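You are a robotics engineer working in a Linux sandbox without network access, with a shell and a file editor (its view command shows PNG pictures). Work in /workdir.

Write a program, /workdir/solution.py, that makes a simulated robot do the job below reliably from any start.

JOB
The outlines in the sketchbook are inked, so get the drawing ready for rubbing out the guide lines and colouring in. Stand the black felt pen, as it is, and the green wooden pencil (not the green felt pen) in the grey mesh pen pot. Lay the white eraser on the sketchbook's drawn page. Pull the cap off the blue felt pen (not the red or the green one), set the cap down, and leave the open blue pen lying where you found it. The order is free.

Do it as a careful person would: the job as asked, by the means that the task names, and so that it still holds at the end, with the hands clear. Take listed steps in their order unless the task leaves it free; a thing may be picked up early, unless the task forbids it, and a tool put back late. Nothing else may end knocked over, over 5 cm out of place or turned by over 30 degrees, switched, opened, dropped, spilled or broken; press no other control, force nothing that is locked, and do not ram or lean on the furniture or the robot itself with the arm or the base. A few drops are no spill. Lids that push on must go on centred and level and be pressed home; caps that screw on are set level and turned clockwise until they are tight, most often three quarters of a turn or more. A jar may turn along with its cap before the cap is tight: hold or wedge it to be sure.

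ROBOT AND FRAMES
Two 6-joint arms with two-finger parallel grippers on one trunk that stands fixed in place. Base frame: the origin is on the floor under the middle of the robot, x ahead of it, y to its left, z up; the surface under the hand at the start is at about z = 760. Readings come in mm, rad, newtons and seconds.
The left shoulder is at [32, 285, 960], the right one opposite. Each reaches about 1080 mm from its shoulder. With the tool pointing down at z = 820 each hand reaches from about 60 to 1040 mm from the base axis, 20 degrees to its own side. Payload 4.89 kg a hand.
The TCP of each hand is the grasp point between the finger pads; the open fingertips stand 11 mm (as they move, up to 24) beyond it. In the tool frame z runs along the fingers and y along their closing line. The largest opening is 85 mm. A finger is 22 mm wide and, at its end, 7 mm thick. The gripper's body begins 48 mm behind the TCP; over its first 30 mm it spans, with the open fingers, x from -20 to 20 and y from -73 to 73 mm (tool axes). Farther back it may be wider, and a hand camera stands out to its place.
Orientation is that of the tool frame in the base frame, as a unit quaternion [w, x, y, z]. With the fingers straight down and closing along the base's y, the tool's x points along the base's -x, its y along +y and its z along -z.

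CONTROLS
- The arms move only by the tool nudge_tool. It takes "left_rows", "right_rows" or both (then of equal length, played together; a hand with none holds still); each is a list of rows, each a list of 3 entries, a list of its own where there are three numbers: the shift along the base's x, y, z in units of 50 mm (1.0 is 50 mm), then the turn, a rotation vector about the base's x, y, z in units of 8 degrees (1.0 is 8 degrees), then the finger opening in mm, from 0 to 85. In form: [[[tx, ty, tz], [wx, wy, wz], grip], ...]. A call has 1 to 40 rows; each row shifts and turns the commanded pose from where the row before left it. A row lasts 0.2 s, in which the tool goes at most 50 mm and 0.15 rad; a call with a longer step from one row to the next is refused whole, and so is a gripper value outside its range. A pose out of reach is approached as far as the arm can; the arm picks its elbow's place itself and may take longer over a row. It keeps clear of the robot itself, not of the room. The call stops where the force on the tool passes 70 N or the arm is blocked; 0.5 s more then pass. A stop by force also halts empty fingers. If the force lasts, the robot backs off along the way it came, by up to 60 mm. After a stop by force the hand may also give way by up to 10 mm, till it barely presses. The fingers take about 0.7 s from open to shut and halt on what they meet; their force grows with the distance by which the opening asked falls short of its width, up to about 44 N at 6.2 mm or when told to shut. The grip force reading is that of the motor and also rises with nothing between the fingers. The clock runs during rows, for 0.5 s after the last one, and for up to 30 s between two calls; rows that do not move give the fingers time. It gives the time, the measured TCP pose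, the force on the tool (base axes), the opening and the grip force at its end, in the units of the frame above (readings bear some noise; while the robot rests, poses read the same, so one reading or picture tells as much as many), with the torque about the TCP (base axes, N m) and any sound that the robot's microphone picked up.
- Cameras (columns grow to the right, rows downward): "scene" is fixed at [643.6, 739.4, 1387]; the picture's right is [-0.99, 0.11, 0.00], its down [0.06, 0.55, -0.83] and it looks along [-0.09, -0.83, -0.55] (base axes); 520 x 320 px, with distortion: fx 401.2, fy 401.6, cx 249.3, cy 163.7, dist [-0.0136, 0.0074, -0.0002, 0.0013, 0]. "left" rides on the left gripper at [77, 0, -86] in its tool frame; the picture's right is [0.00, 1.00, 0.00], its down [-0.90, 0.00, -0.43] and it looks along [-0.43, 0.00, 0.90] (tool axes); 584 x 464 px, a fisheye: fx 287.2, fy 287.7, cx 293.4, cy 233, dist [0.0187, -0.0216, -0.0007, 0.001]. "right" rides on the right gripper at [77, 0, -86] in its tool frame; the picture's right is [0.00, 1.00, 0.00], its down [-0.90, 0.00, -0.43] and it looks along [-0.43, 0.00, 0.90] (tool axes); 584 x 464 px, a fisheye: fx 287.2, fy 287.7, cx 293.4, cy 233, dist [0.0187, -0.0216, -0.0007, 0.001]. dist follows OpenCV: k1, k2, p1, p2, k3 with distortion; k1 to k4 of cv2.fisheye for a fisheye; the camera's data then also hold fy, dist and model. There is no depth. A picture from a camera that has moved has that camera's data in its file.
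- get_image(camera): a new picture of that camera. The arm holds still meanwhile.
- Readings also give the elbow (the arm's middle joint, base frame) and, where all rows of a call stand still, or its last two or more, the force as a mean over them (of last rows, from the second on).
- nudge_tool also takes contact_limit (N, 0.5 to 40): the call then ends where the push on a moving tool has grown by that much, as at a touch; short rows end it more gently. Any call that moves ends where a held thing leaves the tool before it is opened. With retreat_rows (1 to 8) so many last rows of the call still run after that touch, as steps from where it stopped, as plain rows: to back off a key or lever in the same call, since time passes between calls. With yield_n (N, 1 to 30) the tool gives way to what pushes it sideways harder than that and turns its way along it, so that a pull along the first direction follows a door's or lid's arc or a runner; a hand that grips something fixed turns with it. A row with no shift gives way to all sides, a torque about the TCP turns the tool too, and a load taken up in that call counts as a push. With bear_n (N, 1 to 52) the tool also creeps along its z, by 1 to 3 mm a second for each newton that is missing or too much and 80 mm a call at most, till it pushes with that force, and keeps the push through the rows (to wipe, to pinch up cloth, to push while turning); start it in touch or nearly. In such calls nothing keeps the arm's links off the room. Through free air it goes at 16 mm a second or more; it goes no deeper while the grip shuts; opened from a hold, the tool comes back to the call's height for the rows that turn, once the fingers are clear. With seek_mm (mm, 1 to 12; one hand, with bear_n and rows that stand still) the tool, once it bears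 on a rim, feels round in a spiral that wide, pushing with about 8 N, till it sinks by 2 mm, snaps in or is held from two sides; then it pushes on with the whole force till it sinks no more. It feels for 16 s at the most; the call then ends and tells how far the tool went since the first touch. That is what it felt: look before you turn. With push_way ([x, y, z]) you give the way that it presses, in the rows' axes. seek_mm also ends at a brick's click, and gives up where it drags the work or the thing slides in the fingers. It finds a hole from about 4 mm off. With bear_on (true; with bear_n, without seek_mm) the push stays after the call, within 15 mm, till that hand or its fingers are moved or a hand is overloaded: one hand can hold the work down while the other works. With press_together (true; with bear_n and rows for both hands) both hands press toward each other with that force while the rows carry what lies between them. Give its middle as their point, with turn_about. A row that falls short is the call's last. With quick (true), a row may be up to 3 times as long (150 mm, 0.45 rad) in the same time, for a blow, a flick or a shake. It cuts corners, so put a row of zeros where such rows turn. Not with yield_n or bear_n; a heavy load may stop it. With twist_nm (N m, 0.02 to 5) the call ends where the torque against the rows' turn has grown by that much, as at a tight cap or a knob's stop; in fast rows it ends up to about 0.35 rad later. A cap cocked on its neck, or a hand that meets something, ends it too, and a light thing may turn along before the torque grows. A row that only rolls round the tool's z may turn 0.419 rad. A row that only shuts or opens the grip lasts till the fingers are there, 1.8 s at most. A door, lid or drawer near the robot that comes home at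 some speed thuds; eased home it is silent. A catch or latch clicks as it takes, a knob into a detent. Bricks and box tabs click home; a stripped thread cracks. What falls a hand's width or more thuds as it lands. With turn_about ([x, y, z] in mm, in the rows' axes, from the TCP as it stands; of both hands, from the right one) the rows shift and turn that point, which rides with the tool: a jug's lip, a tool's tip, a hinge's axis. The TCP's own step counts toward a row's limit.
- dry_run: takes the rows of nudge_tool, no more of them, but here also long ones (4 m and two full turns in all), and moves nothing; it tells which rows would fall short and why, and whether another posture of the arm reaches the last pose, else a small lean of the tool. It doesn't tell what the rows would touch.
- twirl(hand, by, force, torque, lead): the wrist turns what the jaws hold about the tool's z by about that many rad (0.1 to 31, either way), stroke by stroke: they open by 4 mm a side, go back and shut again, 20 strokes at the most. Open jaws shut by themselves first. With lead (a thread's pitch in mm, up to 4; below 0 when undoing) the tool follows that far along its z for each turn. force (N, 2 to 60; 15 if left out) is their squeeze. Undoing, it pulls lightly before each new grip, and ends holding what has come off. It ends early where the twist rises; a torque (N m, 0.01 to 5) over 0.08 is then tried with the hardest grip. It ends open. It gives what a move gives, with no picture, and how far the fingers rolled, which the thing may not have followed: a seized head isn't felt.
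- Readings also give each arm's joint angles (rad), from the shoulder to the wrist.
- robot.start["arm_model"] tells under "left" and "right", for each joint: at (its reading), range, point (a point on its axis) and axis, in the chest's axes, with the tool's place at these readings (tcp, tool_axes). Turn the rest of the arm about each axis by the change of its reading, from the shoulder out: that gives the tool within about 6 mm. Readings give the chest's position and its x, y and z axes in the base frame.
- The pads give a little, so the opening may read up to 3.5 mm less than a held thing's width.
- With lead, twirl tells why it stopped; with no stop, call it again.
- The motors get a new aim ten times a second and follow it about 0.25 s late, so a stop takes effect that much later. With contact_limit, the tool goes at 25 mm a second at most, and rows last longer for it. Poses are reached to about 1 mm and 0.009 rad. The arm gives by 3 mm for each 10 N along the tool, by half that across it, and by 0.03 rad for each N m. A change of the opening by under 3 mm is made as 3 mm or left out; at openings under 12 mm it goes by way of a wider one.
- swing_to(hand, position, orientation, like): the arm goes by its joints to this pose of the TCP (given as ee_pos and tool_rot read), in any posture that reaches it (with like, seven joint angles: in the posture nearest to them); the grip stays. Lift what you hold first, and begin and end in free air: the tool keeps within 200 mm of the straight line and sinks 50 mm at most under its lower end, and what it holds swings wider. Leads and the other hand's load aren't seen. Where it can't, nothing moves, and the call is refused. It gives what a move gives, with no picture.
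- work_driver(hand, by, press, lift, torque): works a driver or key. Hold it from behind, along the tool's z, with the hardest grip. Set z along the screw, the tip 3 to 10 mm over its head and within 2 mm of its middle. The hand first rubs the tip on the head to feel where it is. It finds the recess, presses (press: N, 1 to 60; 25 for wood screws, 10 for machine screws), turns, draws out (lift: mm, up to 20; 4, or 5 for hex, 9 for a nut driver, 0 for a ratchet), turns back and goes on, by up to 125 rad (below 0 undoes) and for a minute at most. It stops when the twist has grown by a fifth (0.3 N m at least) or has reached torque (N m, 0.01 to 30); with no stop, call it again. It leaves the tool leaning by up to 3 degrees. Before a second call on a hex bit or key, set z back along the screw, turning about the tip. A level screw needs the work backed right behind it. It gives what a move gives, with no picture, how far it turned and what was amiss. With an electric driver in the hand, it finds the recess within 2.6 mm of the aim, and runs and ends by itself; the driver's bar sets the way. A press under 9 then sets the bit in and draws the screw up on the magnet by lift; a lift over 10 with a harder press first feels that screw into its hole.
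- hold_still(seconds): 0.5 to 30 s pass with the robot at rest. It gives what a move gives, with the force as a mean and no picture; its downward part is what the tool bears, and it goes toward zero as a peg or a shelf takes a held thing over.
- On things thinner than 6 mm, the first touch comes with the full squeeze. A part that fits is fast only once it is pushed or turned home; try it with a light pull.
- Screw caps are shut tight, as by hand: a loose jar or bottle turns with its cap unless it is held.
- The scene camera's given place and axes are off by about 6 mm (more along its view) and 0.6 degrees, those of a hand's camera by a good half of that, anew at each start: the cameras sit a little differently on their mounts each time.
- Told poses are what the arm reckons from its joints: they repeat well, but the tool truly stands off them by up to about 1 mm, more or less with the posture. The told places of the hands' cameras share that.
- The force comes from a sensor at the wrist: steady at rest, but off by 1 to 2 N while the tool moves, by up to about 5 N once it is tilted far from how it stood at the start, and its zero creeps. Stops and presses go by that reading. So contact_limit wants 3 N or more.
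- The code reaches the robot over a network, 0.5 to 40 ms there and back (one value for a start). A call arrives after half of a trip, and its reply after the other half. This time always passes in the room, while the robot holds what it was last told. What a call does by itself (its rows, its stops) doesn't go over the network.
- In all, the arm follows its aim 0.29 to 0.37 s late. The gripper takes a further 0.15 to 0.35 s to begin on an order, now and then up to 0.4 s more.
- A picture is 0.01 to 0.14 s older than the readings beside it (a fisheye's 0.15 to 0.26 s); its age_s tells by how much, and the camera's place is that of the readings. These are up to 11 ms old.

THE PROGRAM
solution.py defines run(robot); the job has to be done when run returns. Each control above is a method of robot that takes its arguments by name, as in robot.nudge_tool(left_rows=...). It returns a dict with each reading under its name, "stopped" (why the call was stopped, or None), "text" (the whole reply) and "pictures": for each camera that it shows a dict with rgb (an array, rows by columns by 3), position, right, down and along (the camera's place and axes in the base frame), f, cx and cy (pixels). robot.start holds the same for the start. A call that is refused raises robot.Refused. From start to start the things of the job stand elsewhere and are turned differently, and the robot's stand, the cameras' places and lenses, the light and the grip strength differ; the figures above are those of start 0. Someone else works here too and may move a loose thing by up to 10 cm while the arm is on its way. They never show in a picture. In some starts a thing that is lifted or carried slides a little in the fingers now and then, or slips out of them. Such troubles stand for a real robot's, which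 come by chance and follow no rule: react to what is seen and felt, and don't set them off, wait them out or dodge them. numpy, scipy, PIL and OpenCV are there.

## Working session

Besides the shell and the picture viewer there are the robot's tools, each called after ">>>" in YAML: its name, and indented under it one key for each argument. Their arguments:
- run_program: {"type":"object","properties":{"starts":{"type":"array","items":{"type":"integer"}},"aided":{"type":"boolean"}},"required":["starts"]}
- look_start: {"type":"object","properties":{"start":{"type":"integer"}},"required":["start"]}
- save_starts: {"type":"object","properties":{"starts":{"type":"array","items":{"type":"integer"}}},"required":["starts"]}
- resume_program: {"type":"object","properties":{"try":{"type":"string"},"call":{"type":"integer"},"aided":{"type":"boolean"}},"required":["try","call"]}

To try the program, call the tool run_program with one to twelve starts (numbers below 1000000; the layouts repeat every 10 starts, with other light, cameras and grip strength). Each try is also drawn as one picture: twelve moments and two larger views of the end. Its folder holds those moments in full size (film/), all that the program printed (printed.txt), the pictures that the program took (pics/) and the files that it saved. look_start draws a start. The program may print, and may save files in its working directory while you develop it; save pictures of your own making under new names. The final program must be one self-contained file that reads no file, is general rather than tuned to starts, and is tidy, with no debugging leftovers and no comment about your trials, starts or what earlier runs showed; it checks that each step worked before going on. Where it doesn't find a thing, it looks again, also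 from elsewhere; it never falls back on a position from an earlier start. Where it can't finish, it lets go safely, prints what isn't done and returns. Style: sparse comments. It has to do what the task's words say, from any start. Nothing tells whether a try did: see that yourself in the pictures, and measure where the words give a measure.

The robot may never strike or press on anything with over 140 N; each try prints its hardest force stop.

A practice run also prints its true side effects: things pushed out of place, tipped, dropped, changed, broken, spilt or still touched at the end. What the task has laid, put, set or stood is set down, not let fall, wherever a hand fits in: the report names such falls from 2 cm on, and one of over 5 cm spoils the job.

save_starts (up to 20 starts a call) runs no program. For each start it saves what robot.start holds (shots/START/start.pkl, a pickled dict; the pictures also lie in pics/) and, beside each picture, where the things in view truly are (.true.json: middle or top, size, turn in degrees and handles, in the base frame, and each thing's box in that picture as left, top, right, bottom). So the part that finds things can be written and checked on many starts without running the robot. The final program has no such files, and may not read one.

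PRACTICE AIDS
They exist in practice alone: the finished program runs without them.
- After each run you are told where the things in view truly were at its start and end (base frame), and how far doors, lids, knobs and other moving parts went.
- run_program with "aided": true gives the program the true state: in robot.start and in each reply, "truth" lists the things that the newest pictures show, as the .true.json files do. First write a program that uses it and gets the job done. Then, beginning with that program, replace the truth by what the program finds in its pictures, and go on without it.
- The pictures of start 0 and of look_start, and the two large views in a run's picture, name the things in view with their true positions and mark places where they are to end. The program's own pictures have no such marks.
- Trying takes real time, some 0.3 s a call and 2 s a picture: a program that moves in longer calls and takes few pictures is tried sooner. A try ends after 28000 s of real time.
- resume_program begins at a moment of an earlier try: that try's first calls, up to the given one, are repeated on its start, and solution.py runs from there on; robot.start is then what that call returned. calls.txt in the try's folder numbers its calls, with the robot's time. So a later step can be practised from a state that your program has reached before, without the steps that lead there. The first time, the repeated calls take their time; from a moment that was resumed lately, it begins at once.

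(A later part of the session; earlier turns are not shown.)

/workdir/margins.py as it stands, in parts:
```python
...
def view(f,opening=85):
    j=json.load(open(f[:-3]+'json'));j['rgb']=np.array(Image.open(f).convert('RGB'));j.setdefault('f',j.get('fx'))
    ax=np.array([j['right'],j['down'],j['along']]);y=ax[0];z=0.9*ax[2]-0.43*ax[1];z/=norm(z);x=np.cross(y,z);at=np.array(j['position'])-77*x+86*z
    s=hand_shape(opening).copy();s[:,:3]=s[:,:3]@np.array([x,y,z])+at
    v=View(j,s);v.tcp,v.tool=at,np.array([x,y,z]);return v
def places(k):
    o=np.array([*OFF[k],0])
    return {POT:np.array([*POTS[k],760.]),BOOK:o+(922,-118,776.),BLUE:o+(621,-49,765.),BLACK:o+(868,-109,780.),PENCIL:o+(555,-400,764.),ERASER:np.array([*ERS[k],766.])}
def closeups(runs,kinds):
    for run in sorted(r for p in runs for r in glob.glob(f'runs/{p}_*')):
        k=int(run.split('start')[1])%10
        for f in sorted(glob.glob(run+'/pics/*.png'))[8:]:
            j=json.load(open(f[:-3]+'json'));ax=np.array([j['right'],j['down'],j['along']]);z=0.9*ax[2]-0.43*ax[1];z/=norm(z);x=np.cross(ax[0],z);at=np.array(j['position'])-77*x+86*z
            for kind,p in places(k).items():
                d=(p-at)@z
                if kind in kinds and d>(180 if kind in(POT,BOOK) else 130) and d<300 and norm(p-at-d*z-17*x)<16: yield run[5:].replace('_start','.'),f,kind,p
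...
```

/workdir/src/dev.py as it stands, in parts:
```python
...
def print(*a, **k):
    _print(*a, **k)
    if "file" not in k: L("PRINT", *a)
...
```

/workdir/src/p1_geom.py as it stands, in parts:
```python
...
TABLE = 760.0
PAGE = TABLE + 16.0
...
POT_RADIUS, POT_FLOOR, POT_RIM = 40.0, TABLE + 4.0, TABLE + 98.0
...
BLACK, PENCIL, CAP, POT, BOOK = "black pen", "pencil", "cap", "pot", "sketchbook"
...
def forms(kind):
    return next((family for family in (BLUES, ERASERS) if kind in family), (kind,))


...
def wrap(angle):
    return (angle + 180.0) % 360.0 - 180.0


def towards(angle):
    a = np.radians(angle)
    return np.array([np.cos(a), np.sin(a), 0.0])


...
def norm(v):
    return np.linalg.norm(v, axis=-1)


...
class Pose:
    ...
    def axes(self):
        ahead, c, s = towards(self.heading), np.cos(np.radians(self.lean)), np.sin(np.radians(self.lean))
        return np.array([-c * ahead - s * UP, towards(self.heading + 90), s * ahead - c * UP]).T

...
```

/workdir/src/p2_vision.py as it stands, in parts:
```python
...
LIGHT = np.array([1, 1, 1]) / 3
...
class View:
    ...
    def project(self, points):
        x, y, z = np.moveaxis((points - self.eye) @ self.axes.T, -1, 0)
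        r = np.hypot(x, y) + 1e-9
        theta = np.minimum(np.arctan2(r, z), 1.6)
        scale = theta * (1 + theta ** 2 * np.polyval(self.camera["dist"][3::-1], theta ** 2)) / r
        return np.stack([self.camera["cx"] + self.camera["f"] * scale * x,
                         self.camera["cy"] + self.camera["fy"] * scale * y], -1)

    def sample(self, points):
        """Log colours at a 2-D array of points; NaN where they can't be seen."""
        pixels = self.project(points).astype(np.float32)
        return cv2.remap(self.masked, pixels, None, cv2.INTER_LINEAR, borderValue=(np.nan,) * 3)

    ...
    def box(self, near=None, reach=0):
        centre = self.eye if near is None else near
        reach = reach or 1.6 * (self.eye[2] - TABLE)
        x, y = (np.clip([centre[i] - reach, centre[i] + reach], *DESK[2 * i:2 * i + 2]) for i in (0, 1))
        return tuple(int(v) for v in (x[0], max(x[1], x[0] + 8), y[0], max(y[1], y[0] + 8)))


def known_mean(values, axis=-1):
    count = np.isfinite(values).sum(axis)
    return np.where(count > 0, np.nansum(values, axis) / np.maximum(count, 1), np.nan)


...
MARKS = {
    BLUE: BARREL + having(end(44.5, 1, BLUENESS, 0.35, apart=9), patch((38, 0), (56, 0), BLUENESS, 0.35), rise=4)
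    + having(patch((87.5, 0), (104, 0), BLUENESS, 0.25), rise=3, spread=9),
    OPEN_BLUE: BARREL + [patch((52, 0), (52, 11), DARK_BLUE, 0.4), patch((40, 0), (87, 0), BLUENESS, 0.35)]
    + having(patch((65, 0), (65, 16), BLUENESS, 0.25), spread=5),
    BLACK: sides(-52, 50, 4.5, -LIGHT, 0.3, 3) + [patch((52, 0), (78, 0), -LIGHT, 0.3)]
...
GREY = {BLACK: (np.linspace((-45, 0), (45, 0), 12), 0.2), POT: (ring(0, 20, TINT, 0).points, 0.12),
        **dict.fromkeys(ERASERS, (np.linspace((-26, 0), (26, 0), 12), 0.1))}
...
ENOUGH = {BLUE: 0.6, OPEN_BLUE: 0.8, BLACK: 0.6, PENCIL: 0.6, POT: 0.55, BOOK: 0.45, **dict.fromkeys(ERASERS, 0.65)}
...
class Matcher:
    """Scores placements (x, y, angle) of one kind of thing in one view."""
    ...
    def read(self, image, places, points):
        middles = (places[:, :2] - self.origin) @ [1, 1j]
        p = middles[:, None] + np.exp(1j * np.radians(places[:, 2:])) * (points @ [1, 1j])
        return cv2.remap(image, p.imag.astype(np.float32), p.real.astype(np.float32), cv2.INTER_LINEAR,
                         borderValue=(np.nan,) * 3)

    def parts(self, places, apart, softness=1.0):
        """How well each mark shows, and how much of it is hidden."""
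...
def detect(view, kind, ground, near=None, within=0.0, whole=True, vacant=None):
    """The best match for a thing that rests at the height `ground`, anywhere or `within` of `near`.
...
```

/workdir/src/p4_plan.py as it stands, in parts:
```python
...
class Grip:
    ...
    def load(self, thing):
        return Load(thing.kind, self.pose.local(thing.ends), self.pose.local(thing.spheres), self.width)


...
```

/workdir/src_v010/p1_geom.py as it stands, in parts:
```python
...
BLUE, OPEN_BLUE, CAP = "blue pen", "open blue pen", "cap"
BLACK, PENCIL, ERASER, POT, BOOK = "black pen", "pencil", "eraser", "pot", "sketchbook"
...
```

```bash
cd /workdir && cat src/p5_job.py
```

```text
# ---------------------------------------------------------------- the job

PASSES, TRIES = 3, 5
# Hand, x, y, heading and lean of the views that together cover the desk, and a second set.
SURVEYS = ((("right", 660, -330, 0, 0), ("right", 660, -110, 0, 0), ("left", 660, 400, 0, 0),
            ("left", 660, 130, 0, 0), ("left", 860, 40, -25, 10)),
           (("right", 600, -420, -50, 0), ("right", 700, -200, 50, 0), ("left", 600, 130, -70, 0),
            ("left", 640, 480, 50, 0), ("left", 860, 330, 0, 10), ("left", 840, 60, 15, 15)))


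class Job:
    def __init__(self, robot):
        self.desk = Desk()
        self.rig = Rig(robot, self.desk)
        self.plan = Planner(self.rig, self.desk)
        self.home = None  # where the blue pen was found
        self.offered = set()  # the pens that have been taken to the pot
        self.doubted = []  # things that once didn't show to the hand above them
        self.looker = self.latest = None

    # Finding things

    def go(self, hand, pose):
        rig, idle = self.rig, other(hand)
        body = rig.body(hand, pose, rig.opening[hand], slack=0)
        if body is not None and not rig.load[idle] and gap(body, rig.occupied(idle)) < 110:
            rig.park(idle)
        rig.travel(hand, pose)

    def look(self, hand, pose):
        if not self.rig.load[hand]:
            self.rig.opening[hand] = 85
        self.go(hand, pose)
        self.looker, self.latest = hand, self.rig.view(hand)
        return self.latest

    def spot(self, view, kind, near=None, within=0.0):
        """The best match on the table or on the page."""
        book, search = self.desk.things.get(BOOK), partial(detect, view, vacant=self.desk.vacant)
        found = [search(form, PAGE if kind == BOOK else TABLE, near, within) for form in forms(kind)]
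        if book and kind in SIZE and (near is None or norm(near - book.at) < within + 130):
            found += [search(form, PAGE, near if within else book.at, within or 130) for form in forms(kind)]
            found = [thing for thing in found if thing and (
                self.desk.on_page(thing.at, -4) if thing.at[2] > PAGE else not self.desk.on_page(thing.at, 4))]
        return max(filter(None, found), key=lambda thing: thing.score, default=None)

    def survey(self, places):
        views = []
        for hand, x, y, heading, lean in places:
            views.append(self.look(hand, Pose(np.array([x, y, TABLE + 300.0 - 3 * lean]), heading, lean)))
            self.desk.chart(views[-1])
        return views

    def candidates(self, kind, views):
        found = [self.spot(view, kind) for view in views]
        distinct = []
        for thing in sorted(filter(None, found), key=lambda thing: -thing.score):
            if thing.score > ENOUGH[thing.kind] - 0.15 and all(norm(thing.at - old.at) > 40 for old in distinct):
                distinct.append(thing)
        return distinct[:2]

    def inspect(self, guess):
        """Looks closely at a thing that should be about there, from elsewhere too if need be."""
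        tried = []
        for _ in range(3):
            hand, pose = self.plan.look(guess, tried)
            view = self.look(hand, pose)
            thing = self.spot(view, guess.kind, guess.at, 170)
            if thing and thing.score > ENOUGH[thing.kind]:
                self.desk.note(thing)
                if norm(thing.at - guess.at) < 45:
                    if thing.kind != POT:
                        self.pot_moved(view, 15, whole=True)
                    return thing
                guess = thing
            else:
                tried.append(pose)
        return None

    def pot_moved(self, view, leeway, whole=False):
        """Whether the view shows the pot away from its place; it is then noted anew."""
        pot = self.desk.things.get(POT)
        seen = pot and detect(view, POT, TABLE, pot.at, 130, whole)
        moved = bool(seen and seen.score > ENOUGH[POT] and norm(seen.at - pot.at) > leeway)
        if moved:
            self.desk.note(seen)
        return moved

    def confirm(self, view, thing):
        """The last look at a thing. Where it fails, but a new search finds the same place, that counts."""
        found_again = any(old.kind in forms(thing.kind) and norm(old.at - thing.at) < 10 for old in self.doubted)
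        if not found_again and still_there(view, thing) < 0.53:
            self.doubted.append(thing)
            raise Trouble(f"the {thing.kind} is no longer where it was")

    def guesses(self, kind):
        yield from [self.desk.things[form] for form in forms(kind) if form in self.desk.things]
        for places in SURVEYS:
            yield from self.candidates(kind, self.survey(places))

    def locate(self, kind):
        for guess in self.guesses(kind):
            thing = self.inspect(guess)
            if thing:
                return thing
        raise Trouble(f"the {kind} is not to be found")

    # Handling things

    def close_on(self, grip, kind):
        self.rig.grip(grip.hand, 0)
        if not -3 < self.rig.width(grip.hand) - grip.width < 3.5:
            self.rig.grip(grip.hand, grip.opening)
            raise Trouble(f"the {grip.hand} hand missed the {kind}")

    def hover(self, grip):
        self.plan.used.append(grip)
        self.rig.grip(grip.hand, grip.opening)
        self.go(grip.hand, grip.pose.moved(HOVER * UP))

    def reach_down(self, grip):
        """From the hover to just clear of the ground; gives the grip as it then sits on the thing."""
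        rig, hand, lean = self.rig, grip.hand, grip.pose.lean
        if not rig.feel(hand, grip.pose.moved(-5 * UP)):
            return replace(grip, pose=rig.pose[hand])
        height = rig.pose[hand].at[2] - grip.pose.at[2]
        if height > 22:
            raise Trouble(f"the {hand} hand met something on its way down")
        growth = finger_drop(grip.width - 3, lean) - finger_drop(grip.opening, lean) + 0.4
        rig.move(hand, grip.pose.moved((height + growth) * UP))
        return replace(grip, pose=grip.pose.moved(growth * UP))

    def take(self, grip, thing):
        """Closes the hand on a lying thing."""
        rig, hand = self.rig, grip.hand
        self.hover(grip)
        self.confirm(rig.view(hand), thing)
        grip = self.reach_down(grip)
        self.close_on(grip, thing.kind)
        rig.load[hand] = grip.load(thing)
        self.desk.forget(thing.kind)

    def lower(self, hand, pose):
        """Carries the load over a place and feels it down."""
        self.go(hand, pose.moved(14 * UP))
        if not self.rig.feel(hand, pose.moved(-10 * UP), step=2):
            raise Trouble(f"there is nothing under the {self.rig.load[hand].kind}")

    def let_go(self, hand):
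        rig = self.rig
        load, rig.load[hand] = rig.load[hand], None
        self.desk.note(self.desk.settled(load.lying(rig.pose[hand])))
        rig.grip(hand, int(load.width + 8))
        rig.move(hand, rig.pose[hand].moved(HOVER * UP), step=8)

    def put_aside(self, hand, avoid=()):
        """Lays what the hand holds on the nearest bare place."""
        load, pose = self.rig.load[hand], self.rig.pose[hand]
        along = load.ends[1] - load.ends[0]
        if abs(along[1]) < norm(along) / 2:
            pose = replace(pose, lean=np.degrees(np.arctan(-along[2] / along[0])))
        thing = load.lying(pose)
        spots = self.plan.table_spots(thing, thing.at, (0, -45, 45), avoid)
        place = cheapest(self.plan.laying(Grip(hand, pose, load.width), thing, spots))
        if not place:
            raise Trouble(f"there is no room for the {load.kind}")
        self.lower(hand, place[0])
        self.let_go(hand)

    def shift(self, thing, spots=()):
        """Lays the thing on one of the spots or, failing that, in the open where it is easier to take."""
        plan = (self.plan.shifting(thing, spots)
                or self.plan.shifting(thing, self.plan.table_spots(thing, MIDDLE, (0, -thing.angle))))
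        if not plan:
            raise Trouble(f"the {thing.kind} can't be taken")
        grip, pose = plan
        self.take(grip, thing)
        self.lower(grip.hand, pose)
        self.let_go(grip.hand)

    def free_hands(self):
        """Lays down what the hands still hold, the higher one first, and lifts them off the desk."""
        rig = self.rig
        for hand in sorted(HANDS, key=lambda hand: (bool(rig.load[hand]), -rig.pose[hand].at[2])):
            load, pose = rig.load[hand], rig.pose[hand]
            try:
                if load:
                    thing = load.lying(pose)
                    if thing.at[2] < self.desk.settled(thing).at[2] + 5:
                        self.let_go(hand)
                    else:
                        self.put_aside(hand)
                elif pose.at[2] < PAGE + HOVER:
                    rig.move(hand, pose.moved(HOVER * UP), step=8)
            except Trouble as trouble:
                print(trouble)

    # The steps: each tells whether it finds its part done, and else works on it.

    def uncap(self):
        pen = self.locate(BLUE)
        home = self.home or pen
        if pen.kind == BLUE:
            self.pull_cap(pen)
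        elif norm((pen.at - home.at)[:2]) > 18 or abs(wrap(pen.angle - home.angle)) > 12:
            self.shift(pen, [(0, replace(home, kind=OPEN_BLUE))])
        else:
            return True
        return False

    def pull_cap(self, pen):
        rig, plan = self.rig, self.plan.uncapping(pen)
        if not plan:
            raise Trouble("there is no room to pull the cap off")
        hold, place, pull = plan
        self.take(hold, pen)
        self.home = self.home or pen
        if place is not pen:
            self.lower(hold.hand, follow(hold.pose, pen, place))
        held = rig.load[hold.hand].lying(rig.pose[hold.hand])
        pull = replace(pull, pose=follow(pull.pose, place, held))
        self.hover(pull)
        self.reach_down(pull)
        self.close_on(pull, CAP)
        pull = replace(pull, pose=rig.pose[pull.hand])
        rig.load[pull.hand] = pull.load(Thing(CAP, held.point(CAP_AT), held.angle))
        rig.move(pull.hand, pull.pose.moved(PULL * towards(held.angle)), step=5)
        held, home = (replace(thing, kind=OPEN_BLUE) for thing in (held, self.home))
        rig.load[hold.hand] = replace(hold, pose=rig.pose[hold.hand]).load(held)
        self.put_aside(pull.hand, [home.spheres, held.spheres])
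        if norm(held.at - home.at) > 10:
            rig.park(pull.hand)
            self.lower(hold.hand, follow(hold.pose, pen, home))
        self.let_go(hold.hand)

    def lay_eraser(self):
        self.locate(BOOK)
        eraser = self.locate(ERASER)
        if self.desk.on_page(eraser.spheres, 10):
            return True
        self.shift(eraser, self.plan.page_spots(eraser.kind))
        return False

    def stand(self, kind):
        self.look_into_pot()
        if kind in self.desk.standing:
            return True
        pen = self.locate(kind)
        self.offered.discard(kind)
        plan = self.plan.potting(pen)
        if not plan:
            self.shift(pen)
            return False
        grip, meeting = plan
        self.take(grip, pen)
        if meeting:
            self.hand_over(grip, pen, *meeting)
        self.insert(meeting[1].hand if meeting else grip.hand)
        return False

    def hand_over(self, grip, pen, offer, take, offered):
        rig = self.rig
        rig.grip(take.hand, take.opening)
        rig.travel(grip.hand, offer)
        held = rig.load[grip.hand].lying(rig.pose[grip.hand])
        take = replace(take, pose=follow(take.pose, offered, held))
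        rig.travel(take.hand, take.pose.moved(HOVER * UP))
        if rig.feel(take.hand, take.pose, step=4):
            raise Trouble(f"the {take.hand} hand met something on its way to the {pen.kind}")
        self.close_on(take, pen.kind)
        rig.load[take.hand], rig.load[grip.hand] = take.load(held), None
        rig.grip(grip.hand, grip.opening)
        rig.move(grip.hand, rig.pose[grip.hand].moved(HOVER * UP), step=10)
        rig.park(grip.hand)

    def insertion(self, hand):
        plan = cheapest(self.plan.insertions(hand, self.rig.load[hand], self.rig.pose[hand].heading))
        if not plan:
            raise Trouble("the pot is out of reach")
        return plan

    def insert(self, hand):
        rig = self.rig
        load = rig.load[hand]
        self.offered.add(load.kind)
        for _ in range(4):
            entry, final = self.insertion(hand)
            view = self.look(hand, entry)
            if self.pot_moved(view, 14):
                continue
            self.confirm(view, self.desk.things[POT])
            rig.feel(hand, final.moved(-6 * UP), step=3.5)
            ends = rig.pose[hand].world(load.ends)
            if ends[0, 2] < POT_FLOOR + 25 and not self.pot_moved(rig.view(hand), 30):
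                rig.load[hand] = None
                rig.grip(hand, RELEASE)
                rig.move(hand, rig.pose[hand].backed(60), step=12)
                self.desk.standing[load.kind] = ends
                return
            rig.move(hand, entry)
        raise Trouble(f"the {load.kind} doesn't go into the pot")

    def look_into_pot(self):
        """Finds the pot, and in it the pens that may have got there."""
        pot, tried = self.locate(POT), []
        view, found = self.latest, {}
        while True:
            for kind in self.offered - set(found):
                score, ends = standing_in(view, pot, kind)
                if score > 0.58:
                    found[kind] = ends
            if len(found) == len(self.offered) or len(tried) == 2:
                break
            tried.append(self.rig.pose[self.looker])
            view = self.look(*self.plan.look(pot, tried))
        self.desk.standing = found
        for kind in found:
            self.desk.forget(kind)

    # The whole

    def attempt(self, name, action):
        try:
            return action()
        except Exception as trouble:
            print(f"{name}: {trouble}")
            self.free_hands()
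            return False

    def get_bearings(self):
        views = self.survey(SURVEYS[0])
        for kind in (BOOK, POT, BLUE, BLACK, ERASER, PENCIL):
            for thing in self.candidates(kind, views)[:1]:
                self.desk.note(thing)

    def run(self):
        steps = {"uncapping the blue pen": self.uncap,
                 "standing the black pen in the pot": partial(self.stand, BLACK),
                 "laying the eraser on the page": self.lay_eraser,
                 "standing the pencil in the pot": partial(self.stand, PENCIL)}
        self.attempt("looking round", self.get_bearings)
        for _ in range(PASSES):
            handled = len(self.plan.used)
            undone = [name for name, step in steps.items()
                      if not any(self.attempt(name, step) for _ in range(TRIES))]
            if len(self.plan.used) == handled:
                break
        for hand in HANDS:
            self.attempt("clearing the hands", partial(self.rig.park, hand))
        print("Not done: " + ", ".join(undone) if undone else "Done.")


def run(robot):
    Job(robot).run()
```

```bash
cd /workdir && export PYTHONPATH=$PYTHONPATH:/workdir && cat > potwhy.py <<'EOF'
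from margins import *
def why(f,kind,k):
    v=view(f);p=places(k)[kind];g=PAGE if kind in(BOOK,BLACK) else TABLE
    t=detect(v,kind,g,p,25,vacant=lambda q:1)
    m=Matcher(v,kind,v.box(p,155),g,True);pl=np.array([[*t.at[:2],t.angle]])
    fits,hid=m.parts(pl,5.0)
    s=f'{f[5:]} {t.score:.2f} off {(t.at-p)[:2].round(0)} fits {fits[0].round(2)} hid {hid[0].round(2)}'
    if kind in GREY:
        c=known_mean(m.read(m.colours,pl,GREY[kind][0]),1)[0];s+=f' colour {c.round(2)} tint {np.ptp(c):.2f}'
    print(s)
if __name__=='__main__':
  for run,ns,kind in [('016_start681921',(81,106,141,161,167,174),POT),('011_start208472',(89,116),POT),('010_start107',(101,157,118),BOOK),('016_start62237',(156,117),BOOK),('011_start877206',(105,),PENCIL),('014_start260442',(116,),PENCIL),('016_start402979',(104,),PENCIL),('014_start402979',(104,),PENCIL),('016_start470311',(104,),PENCIL)]:
    for n in ns:
        for f in glob.glob(f'runs/{run}/pics/{n:03d}_*.png'): why(f,kind,int(run.split('start')[1])%10)
EOF
python3 potwhy.py
```

```text
016_start681921/pics/081_left.png 0.55 off [6. 4.] fits [0.53 0.46 0.83] hid [0. 0. 0.] colour [-0.51 -0.5  -0.47] tint 0.05
016_start681921/pics/106_left.png 0.53 off [6. 4.] fits [0.54 0.39 0.85] hid [0. 0. 0.] colour [-0.52 -0.49 -0.46] tint 0.06
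016_start681921/pics/141_left.png 0.51 off [ 4. -6.] fits [0.21 0.63 0.93] hid [0. 0. 0.] colour [-0.59 -0.55 -0.5 ] tint 0.09
016_start681921/pics/161_left.png 0.54 off [8. 4.] fits [0.49 0.45 0.86] hid [0. 0. 0.] colour [-0.77 -0.65 -0.69] tint 0.12
016_start681921/pics/167_left.png 0.52 off [4. 6.] fits [0.44 0.49 0.82] hid [0. 0. 0.] colour [-0.73 -0.63 -0.63] tint 0.10
016_start681921/pics/174_left.png 0.51 off [-6. 14.] fits [0.44 0.44 0.87] hid [0. 0. 0.] colour [-0.56 -0.53 -0.5 ] tint 0.06
011_start208472/pics/089_left.png 0.52 off [6. 1.] fits [0.47 0.42 0.87] hid [0. 0. 0.] colour [-0.61 -0.6  -0.56] tint 0.05
011_start208472/pics/116_left.png 0.55 off [6. 1.] fits [0.55 0.41 0.87] hid [0. 0. 0.] colour [-0.61 -0.6  -0.57] tint 0.04
010_start107/pics/101_right.png 0.48 off [7. 3.] fits [-0.02  1.    0.66  0.89] hid [0. 0. 0. 0.]
010_start107/pics/157_right.png 0.49 off [8. 3.] fits [0.   1.   0.66 0.91] hid [0. 0. 0. 0.]
010_start107/pics/118_right.png 0.52 off [10.  3.] fits [0.17 0.79 0.65 0.92] hid [0. 0. 0. 0.]
016_start62237/pics/156_right.png 0.49 off [ 1. -0.] fits [0.07 1.   0.64 0.8 ] hid [0. 0. 0. 0.]
016_start62237/pics/117_right.png 0.50 off [1. 1.] fits [0.04 1.   0.7  0.81] hid [0. 0. 0. 0.]
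011_start877206/pics/105_right.png 0.63 off [4. 1.] fits [0.75 0.76 0.96 0.96 0.97 0.97 0.97 0.97 0.09 0.97 1.  ] hid [0. 0. 0. 0. 0. 0. 0. 0. 0. 0. 0.]
014_start260442/pics/116_right.png 0.66 off [-2. -4.] fits [ 0.94  0.94  0.96  0.96  0.97  0.97  0.97  0.97 -0.03  0.97  1.  ] hid [0. 0. 0. 0. 0. 0. 0. 0. 0. 0. 0.]
014_start402979/pics/104_right.png 0.70 off [-4.  0.] fits [0.95 0.96 0.97 0.97 0.98 0.98 0.96 0.96 0.11 0.92 1.  ] hid [0. 0. 0. 0. 0. 0. 0. 0. 0. 0. 0.]
016_start470311/pics/104_right.png 0.73 off [2. 3.] fits [0.94 0.94 0.97 0.97 0.98 0.98 0.98 0.98 0.18 0.98 1.  ] hid [0. 0. 0. 0. 0. 0. 0. 0. 0. 0. 0.]
```

```bash
cd /workdir && export PYTHONPATH=$PYTHONPATH:/workdir && cat > potdraw.py <<'EOF'
from margins import *
tiles=[]
for run,n,kind in [('016_start681921',81,POT),('016_start681921',141,POT),('016_start681921',174,POT),('011_start208472',89,POT),('010_start107',101,BOOK),('016_start62237',156,BOOK)]:
    f=glob.glob(f'runs/{run}/pics/{n:03d}_*.png')[0];k=int(run.split('start')[1])%10
    v=view(f);p=places(k)[kind];g=PAGE if kind in(BOOK,BLACK) else TABLE
    t=detect(v,kind,g,p,25,vacant=lambda q:1)
    im=np.array(Image.open(f).convert('RGB'));c=v.project(t.at);S=3;h=75 if kind==POT else 150;S=450/(2*h)
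    x0,y0=(c-h).astype(int);x0=max(x0,0);y0=max(y0,0)
    crop=cv2.resize(im[y0:y0+2*h,x0:x0+2*h],(450,450),interpolation=cv2.INTER_CUBIC)
    for m,col in zip(MARKS[kind],[(255,0,0),(0,255,0),(0,0,255),(255,255,0)]):
        a=np.radians(t.angle);R=np.array([[np.cos(a),np.sin(a)],[-np.sin(a),np.cos(a)]])
        pts=np.column_stack([m.points@R+t.at[:2],np.full(len(m.points),t.at[2]+m.rise)])
        if m.apart: continue
        for q in v.project(pts): cv2.circle(crop,((q-(x0,y0)+0.5)*S).astype(int).tolist(),1,col,-1)
    tiles.append(crop)
Image.fromarray(np.vstack([np.hstack(tiles[:3]),np.hstack(tiles[3:])])).save('tmp/m.png')
EOF
python3 potdraw.py; grep -n "POT_RIM\|POT_RADIUS\|POT_FLOOR" src/p1_geom.py
```

```text
17:POT_RADIUS, POT_FLOOR, POT_RIM = 40.0, TABLE + 4.0, TABLE + 98.0
136:                             for a in range(0, 360, 24) for z in np.linspace(10, POT_RIM - TABLE - 7, 6)])
```

View /workdir/tmp/m.png

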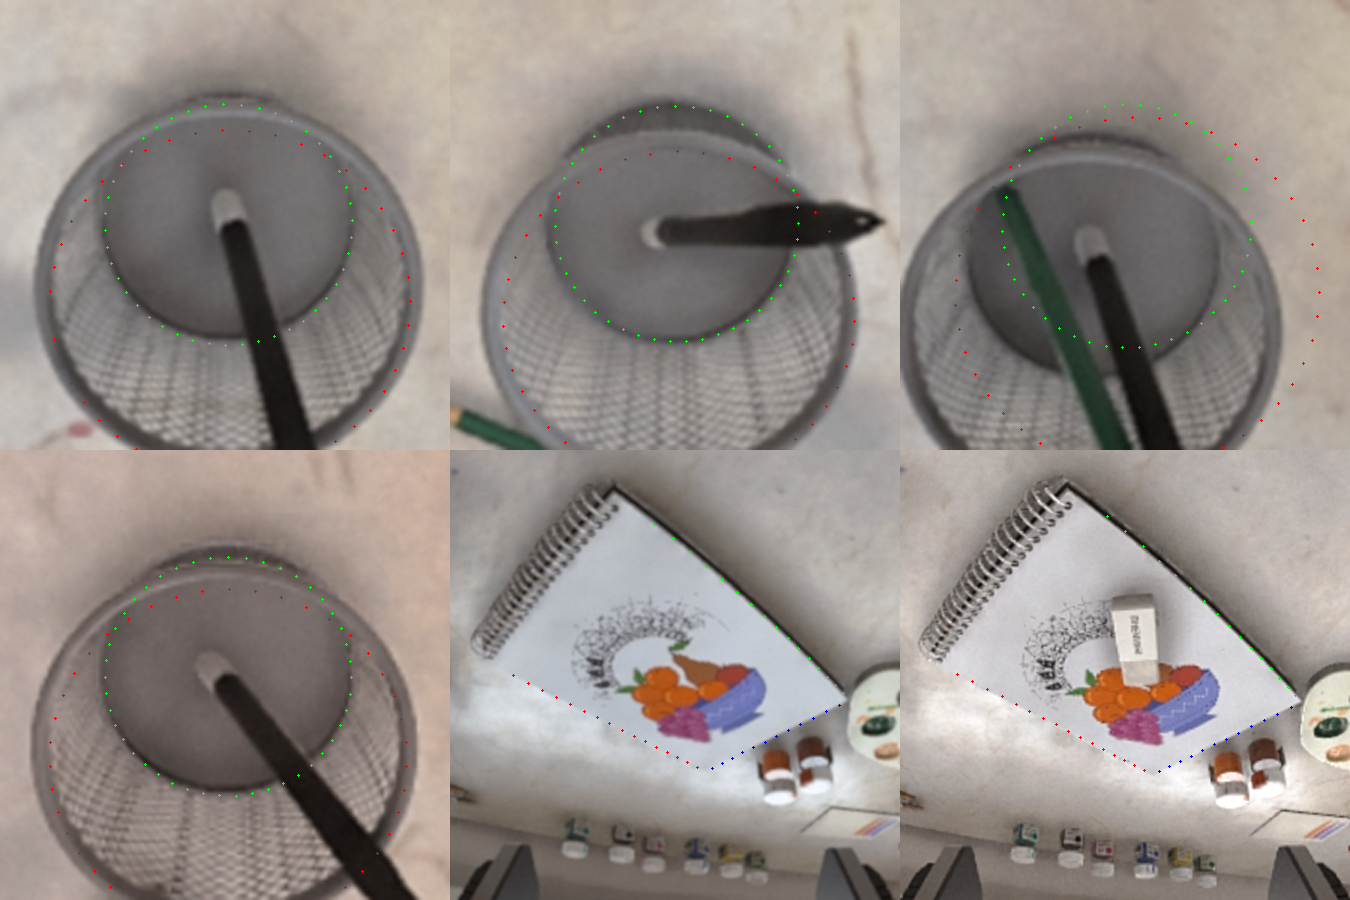

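```bash
cd /workdir && ls runs/016_start681921 runs/016_start681921/pics | head -30; ls shots | wc -l; python3 - <<'EOF'
import json,glob,collections
S=collections.defaultdict(set)
for f in glob.glob('shots/*/pics/*.true.json')+glob.glob('shots/*/*.true.json'):
    j=json.load(open(f))
    L=j if isinstance(j,list) else j.get('things',j)
    for t in (L if isinstance(L,list) else L.values()):
        try: S[t.get('name')].add(tuple(t.get('size') or ()))
        except Exception as e: pass
for k,v in S.items():
    if any(w in str(k) for w in ('pot','pencil','eraser','sketch','blue','black')): print(k,len(v),sorted(v)[:6])
EOF
cat runs/016_start681921/pics/081_left.json; echo; cat runs/016_start8802/pics/$(ls runs/016_start8802/pics | grep left.json | sed -n 8p)
```

```text
runs/016_start681921:
calls.txt
film
film.png
pics
printed.txt
solution.py

runs/016_start681921/pics:
000_left.json
000_left.png
000_right.json
000_right.png
000_scene.json
000_scene.png
002_right.json
002_right.png
004_right.json
004_right.png
007_left.json
007_left.png
011_left.json
011_left.png
013_left.json
013_left.png
017_right.json
017_right.png
021_right.json
021_right.png
046_right.json
20
pen pot 2 [(55.0, 55.0), (80.0, 80.0, 98.0)]
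drawing pencil 1 [(8.0, 7.0, 170.0)]
eraser 1 [(62.0, 22.0, 12.0)]
sketchbook 1 [(224.0, 153.0, 21.0)]
{"position": [613.9, 430.9, 1037.0], "right": [-0.0253, 0.9997, -0.0041], "down": [0.9024, 0.0246, 0.4302], "along": [0.4302, 0.0073, -0.9027], "f": 287.2, "cx": 293.4, "cy": 233.0, "fy": 287.7, "dist": [0.0187, -0.0216, -0.0007, 0.001], "model": "fisheye", "age_s": 0.196}
{"position": [822.7, 51.2, 896.6], "right": [0.7461, 0.6658, 0.0053], "down": [0.5047, -0.5707, 0.6477], "along": [0.4343, -0.4806, -0.7618], "f": 287.2, "cx": 293.4, "cy": 233.0, "fy": 287.7, "dist": [0.0187, -0.0216, -0.0007, 0.001], "model": "fisheye", "age_s": 0.212}
```

```bash
cd /workdir && export PYTHONPATH=$PYTHONPATH:/workdir && cat > potfit.py <<'EOF'
from margins import *
from scipy.optimize import minimize
W=np.array([towards(a)[:2] for a in range(0,360,4)])
def ringstep(v,c,r,z,rim,apart=3):
    def s(rr): return v.sample(np.column_stack([c+rr*W,np.full(len(W),z)])[None])[0]@LIGHT
    st=s(r+apart/2)-s(r-apart/2)
    if rim: st[(v.eye[:2]-c)@W.T>POT_RADIUS]=np.nan
    return known_mean(np.tanh(st/0.3))
seen={}
for run,f,kind,p in closeups(sys.argv[1:],[POT]):
    if seen.get(run,0)>=1: continue
    v=view(f)
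    best=[]
    for z,rim in((855,1),(762,0)):
        c=max(((ringstep(v,p[:2]+(dx,dy),r,z,rim),dx,dy,r) for dx in range(-10,11,2) for dy in range(-10,11,2) for r in np.arange(36,47,1.)))
        best.append(c)
    t=detect(v,POT,TABLE,p,25)
    if t.score<0.3: continue
    seen[run]=1
    print(run,f[-13:-4],f'{t.score:.2f}',' | '.join(f'{a:.2f} {b:3d} {c:3d} r{d:.0f}' for a,b,c,d in best),(v.eye-p).round(0))
EOF
python3 potfit.py 016 011 014
```

```text
011.190358 /049_left 0.84 0.90   0   0 r42 | 0.69   2   0 r41 [-56.  -9. 277.]
011.208472 /056_left 0.60 0.89   2   0 r43 | 0.69   4   0 r42 [-53.  15. 277.]
011.31785 /055_left 0.86 0.93  -2  -2 r42 | 0.64   0  -2 r41 [-56.  -6. 276.]
011.333330 /050_left 0.92 0.93  -2  -2 r40 | 0.70   0  -2 r40 [-56.  22. 277.]
011.450064 /055_left 0.88 0.92  -2   0 r42 | 0.68  -2   0 r41 [-60.  12. 277.]
011.5120 /050_left 0.92 0.89   2  -2 r41 | 0.72   4  -2 r40 [-53.  22. 278.]
011.64019 /049_left 0.87 0.86   0  -4 r40 | 0.64   2  -4 r40 [-58.  -8. 277.]
011.6427 /048_left 0.90 0.92   4   2 r41 | 0.65   4   2 r41 [-53.  -5. 278.]
011.712347 /070_left 0.65 0.88   4   4 r43 | 0.69   4   2 r42 [-52.  -6. 277.]
011.73341 /049_left 0.84 0.89   4  -2 r42 | 0.72   6  -2 r41 [-53.  -4. 277.]
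011.877206 /048_left 0.88 0.94  -4  -4 r42 | 0.73  -2  -4 r41 [-65.  -7. 276.]
011.9913 /049_left 0.87 0.91   2  -6 r41 | 0.72   6  -6 r40 [-146.   -5.  240.]
014.129906 /048_left 0.89 0.88  -2   2 r41 | 0.67  -2   2 r41 [-62.  -2. 277.]
014.260442 /056_left 0.92 0.86   0   0 r41 | 0.73   2   0 r40 [-56.  22. 276.]
014.38865 /055_left 0.87 0.92   0   0 r40 | 0.71   4   0 r40 [-60.  -4. 277.]
014.402979 /049_left 0.85 0.85   0   2 r41 | 0.61   0   2 r41 [-58.  -2. 277.]
014.48210 /050_left 0.83 0.96   2  -4 r42 | 0.66   4  -6 r41 [-53.  10. 277.]
014.5120 /050_left 0.92 0.89   2  -2 r41 | 0.72   4  -2 r40 [-54.  23. 276.]
014.55328 /048_left 0.70 0.88  -2  -2 r43 | 0.72   0  -2 r41 [-59.  -7. 277.]
014.604184 /056_left 0.93 0.87   0  -2 r40 | 0.70   0  -2 r40 [-58.  14. 277.]
014.774017 /050_left 0.84 0.90   2  -2 r42 | 0.67   4  -2 r41 [-54.  -8. 276.]
014.7753 /048_left 0.84 0.89  -2  -2 r41 | 0.73   2  -2 r40 [-148.   -2.  240.]
014.816540 /050_left 0.91 0.93  -2   0 r40 | 0.63   2   0 r40 [-56.  21. 277.]
014.91731 /049_left 0.82 0.88  -2  -2 r42 | 0.71  -2  -4 r41 [-61.  -4. 277.]
016.14402 /057_left 0.93 0.88   0  -6 r42 | 0.74   2  -6 r41 [-56.  35. 276.]
016.23570 /050_left 0.88 0.94  -4   0 r42 | 0.74  -4   0 r41 [-60.  16. 277.]
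016.283059 /048_left 0.89 0.87   2   2 r40 | 0.68   4   2 r40 [-56.  -4. 276.]
016.356125 /055_left 0.82 0.92   0   0 r42 | 0.67   2   0 r41 [-53.  -2. 278.]
016.470311 /048_left 0.91 0.92  -2   2 r40 | 0.66   0   2 r40 [-59.   0. 277.]
016.537763 /049_left 0.77 0.88   0  -4 r41 | 0.71   6  -4 r40 [-146.   -3.  240.]
016.62237 /049_left 0.88 0.87   2   4 r41 | 0.63   4   4 r41 [-52.  -1. 277.]
016.681921 /051_left 0.83 0.94   6   2 r44 | 0.69   8   2 r42 [-147.   10.  240.]
016.748886 /048_left 0.68 0.90   2   0 r43 | 0.70   2   0 r41 [-62.   7. 276.]
016.8802 /056_left 0.92 0.94   2   0 r40 | 0.73   4   0 r40 [-52.  21. 277.]
016.90014 /055_left 0.75 0.91   0  -4 r42 | 0.69   0  -4 r41 [-58.   8. 276.]
016.915548 /049_left 0.80 0.89   0   2 r42 | 0.69   0   2 r41 [-58.  -4. 277.]
```

```bash
cd /workdir && python3 - <<'EOF'
from PIL import Image
import numpy as np
ims=[np.array(Image.open(f'runs/{r}/pics/000_left.png').convert('RGB'))[300:] for r in ('016_start681921','011_start208472','016_start8802','014_start604184','011_start64019')]
im=np.vstack(ims).copy(); im[:,::50]=(255,0,0)
Image.fromarray(im).save('tmp/m.png')
EOF
```

```text
(no output)
```

View /workdir/tmp/m.png

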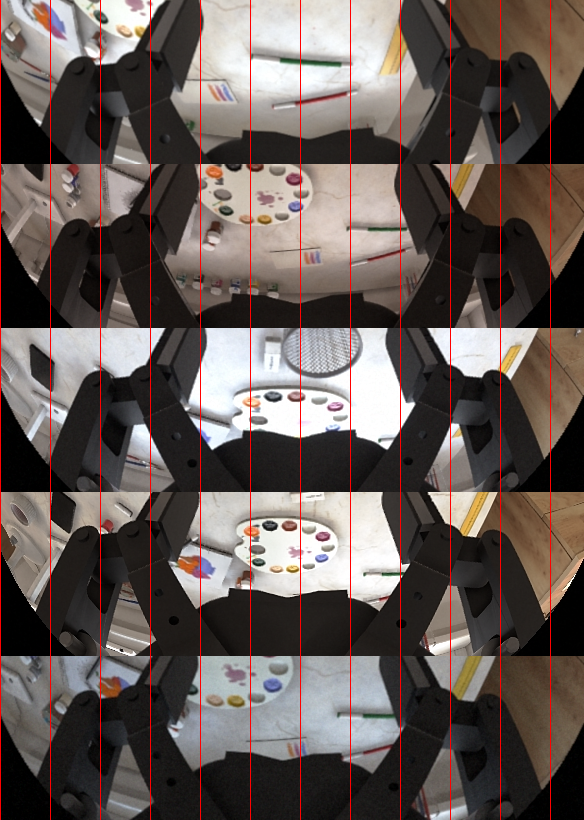

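```bash
cd /workdir && export PYTHONPATH=$PYTHONPATH:/workdir && cat > scale.py <<'EOF'
# scores of close-ups with the told camera place shifted along its view; and false scores in surveys
from margins import *
import os
from multiprocessing import Pool
def cases():
    if os.path.exists('tmp/cases.pkl'): return pickle.load(open('tmp/cases.pkl','rb'))
    out=[];n={}
    for run,f,kind,p in closeups(['010','011','014','016'],[POT,BOOK,BLUE,BLACK,PENCIL,ERASER]):
        if n.get((run,kind),0)>=(3 if kind in(POT,BOOK) else 2): continue
        v=view(f);ts=[detect(v,form,PAGE if kind in(BOOK,BLACK) else TABLE,p,25,vacant=lambda q:1) for form in forms(kind)[:2 if kind==BLUE else 1]]
        t=max(filter(None,ts),key=lambda t:t.score,default=None)
        if t and t.score>ENOUGH[t.kind]-0.1: out.append((run,f,t.kind,p,t.at,t.angle));n[run,kind]=n.get((run,kind),0)+1
    pickle.dump(out,open('tmp/cases.pkl','wb'));return out
def one(c):
    run,f,kind,p,at,ang=c;v=view(f);e=v.eye.copy();r=[]
    for s in (-6,0,6):
        v.eye=e+s*v.axes[2];t=detect(v,kind,PAGE if kind in(BOOK,BLACK) else TABLE,p,25,vacant=lambda q:1)
        r.append((t.score,norm(t.at-at),abs(wrap(t.angle-ang))*(kind!=POT),norm((t.at-p)[:2])) if t else (0,0,0,0))
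    return r
if __name__=='__main__':
    cv2.setNumThreads(1)
    C=[c for c in cases() if sys.argv[1]=='all' or c[2] in sys.argv[1].split(',')]
    with Pool(2) as P: R=np.array(P.map(one,C))
    for kind in sorted({c[2] for c in C}):
        I=[i for i,c in enumerate(C) if c[2]==kind];r=R[I]
        print(f'{kind:14s} n={len(I)} enough {ENOUGH[kind]}',' | '.join(f'{s:+d}: '+' '.join(f'{x:.2f}' for x in np.percentile(r[:,j,0],[0,5,50]))+f' below {(r[:,j,0]<ENOUGH[kind]).sum()}' for j,s in enumerate((-6,0,6))),
              f' moved max {r[:,1,1].max():.1f} turn {r[:,1,2].max():.1f} err {np.percentile(r[:,1,3],[50,90,100]).round(1)}')
EOF
time python3 scale.py all
```

```text
black pen      n=46 enough 0.6 -6: 0.74 0.81 0.89 below 0 | +0: 0.78 0.81 0.88 below 0 | +6: 0.70 0.77 0.86 below 0  moved max 0.0 turn 0.0 err [ 3.6  6.3 25.8]
blue pen       n=46 enough 0.6 -6: 0.68 0.75 0.95 below 0 | +0: 0.90 0.93 0.96 below 0 | +6: 0.91 0.93 0.96 below 0  moved max 0.0 turn 0.0 err [2.8 6.1 8.2]
eraser         n=47 enough 0.65 -6: 0.55 0.81 0.98 below 2 | +0: 0.87 0.94 0.98 below 0 | +6: 0.90 0.94 0.98 below 0  moved max 0.0 turn 0.0 err [ 2.6  5.  13.2]
open blue pen  n=46 enough 0.8 -6: 0.95 0.96 0.97 below 0 | +0: 0.95 0.96 0.97 below 0 | +6: 0.76 0.91 0.97 below 1  moved max 0.0 turn 0.0 err [ 5.5 10.8 14.8]
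pencil         n=46 enough 0.6 -6: 0.66 0.68 0.79 below 0 | +0: 0.63 0.71 0.94 below 0 | +6: 0.60 0.61 0.92 below 0  moved max 0.0 turn 0.0 err [3.4 4.9 8.1]
pot            n=138 enough 0.55 -6: 0.40 0.43 0.70 below 48 | +0: 0.52 0.65 0.87 below 2 | +6: 0.68 0.72 0.89 below 0  moved max 0.0 turn 0.0 err [ 3.5  6.7 10. ]
sketchbook     n=138 enough 0.45 -6: 0.46 0.51 0.72 below 0 | +0: 0.48 0.53 0.75 below 0 | +6: 0.33 0.41 0.67 below 13  moved max 0.0 turn 0.0 err [ 3.7  6.9 10. ]
real	1m44.053s
user	3m25.772s
sys	0m0.940s
```

```bash
cd /workdir && export PYTHONPATH=$PYTHONPATH:/workdir && cat > falses.py <<'EOF'
# best score of each kind in survey pictures and close-ups with the true thing blanked out
from margins import *
from multiprocessing import Pool
R={POT:60,BOOK:60,PENCIL:95,ERASER:40,BLUE:95,BLACK:75}
def one(c):
    f,k,kind=c;v=view(f);p=places(k)[kind]+((33,0,0) if kind==BOOK else 0)
    if kind==BOOK: p=places(k)[kind]
    r=R[kind] if kind!=BOOK else 100
    pts=np.array([p+r*towards(a)+(0,0,z) for a in range(0,360,15) for z in (0,100 if kind==POT else 0)])
    m=np.zeros(v.hidden.shape,np.uint8);cv2.fillConvexPoly(m,cv2.convexHull(v.project(pts).astype(np.int32)),1)
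    v.masked[m>0]=np.nan
    t=detect(v,kind,PAGE if kind==BOOK else TABLE,vacant=lambda q:1)
    return (float(t.score),f[5:].replace('_start','.').replace('/pics',''),t.at[:2].round().tolist()) if t else (-1,f,None)
if __name__=='__main__':
    cv2.setNumThreads(1)
    runs=sorted(r for p in sys.argv[2:] for r in glob.glob(f'runs/{p}_*'))
    for kind in sys.argv[1].split(','):
        C=[(f,int(r.split('start')[1])%10,kind) for r in runs for f in sorted(glob.glob(r+'/pics/*.png'))[3:9]]
        with Pool(2) as P: S=sorted(P.map(one,C),key=lambda s:-s[0])
        print(kind,ENOUGH[kind],len(S),np.percentile([s[0] for s in S],[50,90]).round(2),' '.join(f'{a:.2f}@{b[4:-4]}{c}' for a,b,c in S[:5]))
EOF
time python3 falses.py pot,sketchbook,pencil,eraser 014 016
```

```text
pot 0.55 144 [0.42 0.56] 0.68@915548/002_right[844.0, -393.0] 0.67@7753/002_right[838.0, -392.0] 0.65@537763/002_right[838.0, -391.0] 0.65@748886/002_right[791.0, -403.0] 0.64@38865/002_right[846.0, -348.0]
sketchbook 0.45 144 [-0.17  0.3 ] 0.36@48210/011_left[873.0, 615.0] 0.35@23570/011_left[843.0, 612.0] 0.35@91731/011_left[863.0, 619.0] 0.35@38865/011_left[795.0, 599.0] 0.34@816540/011_left[861.0, 614.0]
pencil 0.6 144 [0.19 0.43] 0.49@48210/004_right[987.0, 370.0] 0.49@8802/013_left[1034.0, 418.0] 0.48@816540/004_right[974.0, 362.0] 0.46@470311/004_right[990.0, 408.0] 0.46@915548/013_left[1034.0, 435.0]
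eraser 0.65 144 [0.42 0.53] 0.63@915548/011_left[1079.0, 75.0] 0.62@55328/011_left[1082.0, 68.0] 0.60@38865/013_left[1229.0, -212.0] 0.59@129906/013_left[1005.0, 77.0] 0.58@7753/011_left[914.0, 489.0]
real	4m35.285s
user	8m56.572s
sys	0m8.710s
```

```bash
cd /workdir && export PYTHONPATH=$PYTHONPATH:/workdir && python3 - <<'EOF'
from margins import *
tiles=[]
for run,p in [('016_start915548',(844,-393)),('014_start7753',(838,-392)),('016_start748886',(791,-403))]:
    f=f'runs/{run}/pics/002_right.png';v=view(f);im=np.array(Image.open(f).convert('RGB'))
    for z,col in((762,(0,255,0)),(855,(255,0,0))):
        for q in v.project(np.array([np.array([*p,z])+40*towards(a) for a in range(0,360,12)])): cv2.circle(im,q.astype(int).tolist(),1,col,-1)
    tiles.append(im)
Image.fromarray(np.hstack(tiles)).save('tmp/m.png')
EOF
```

```text
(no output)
```

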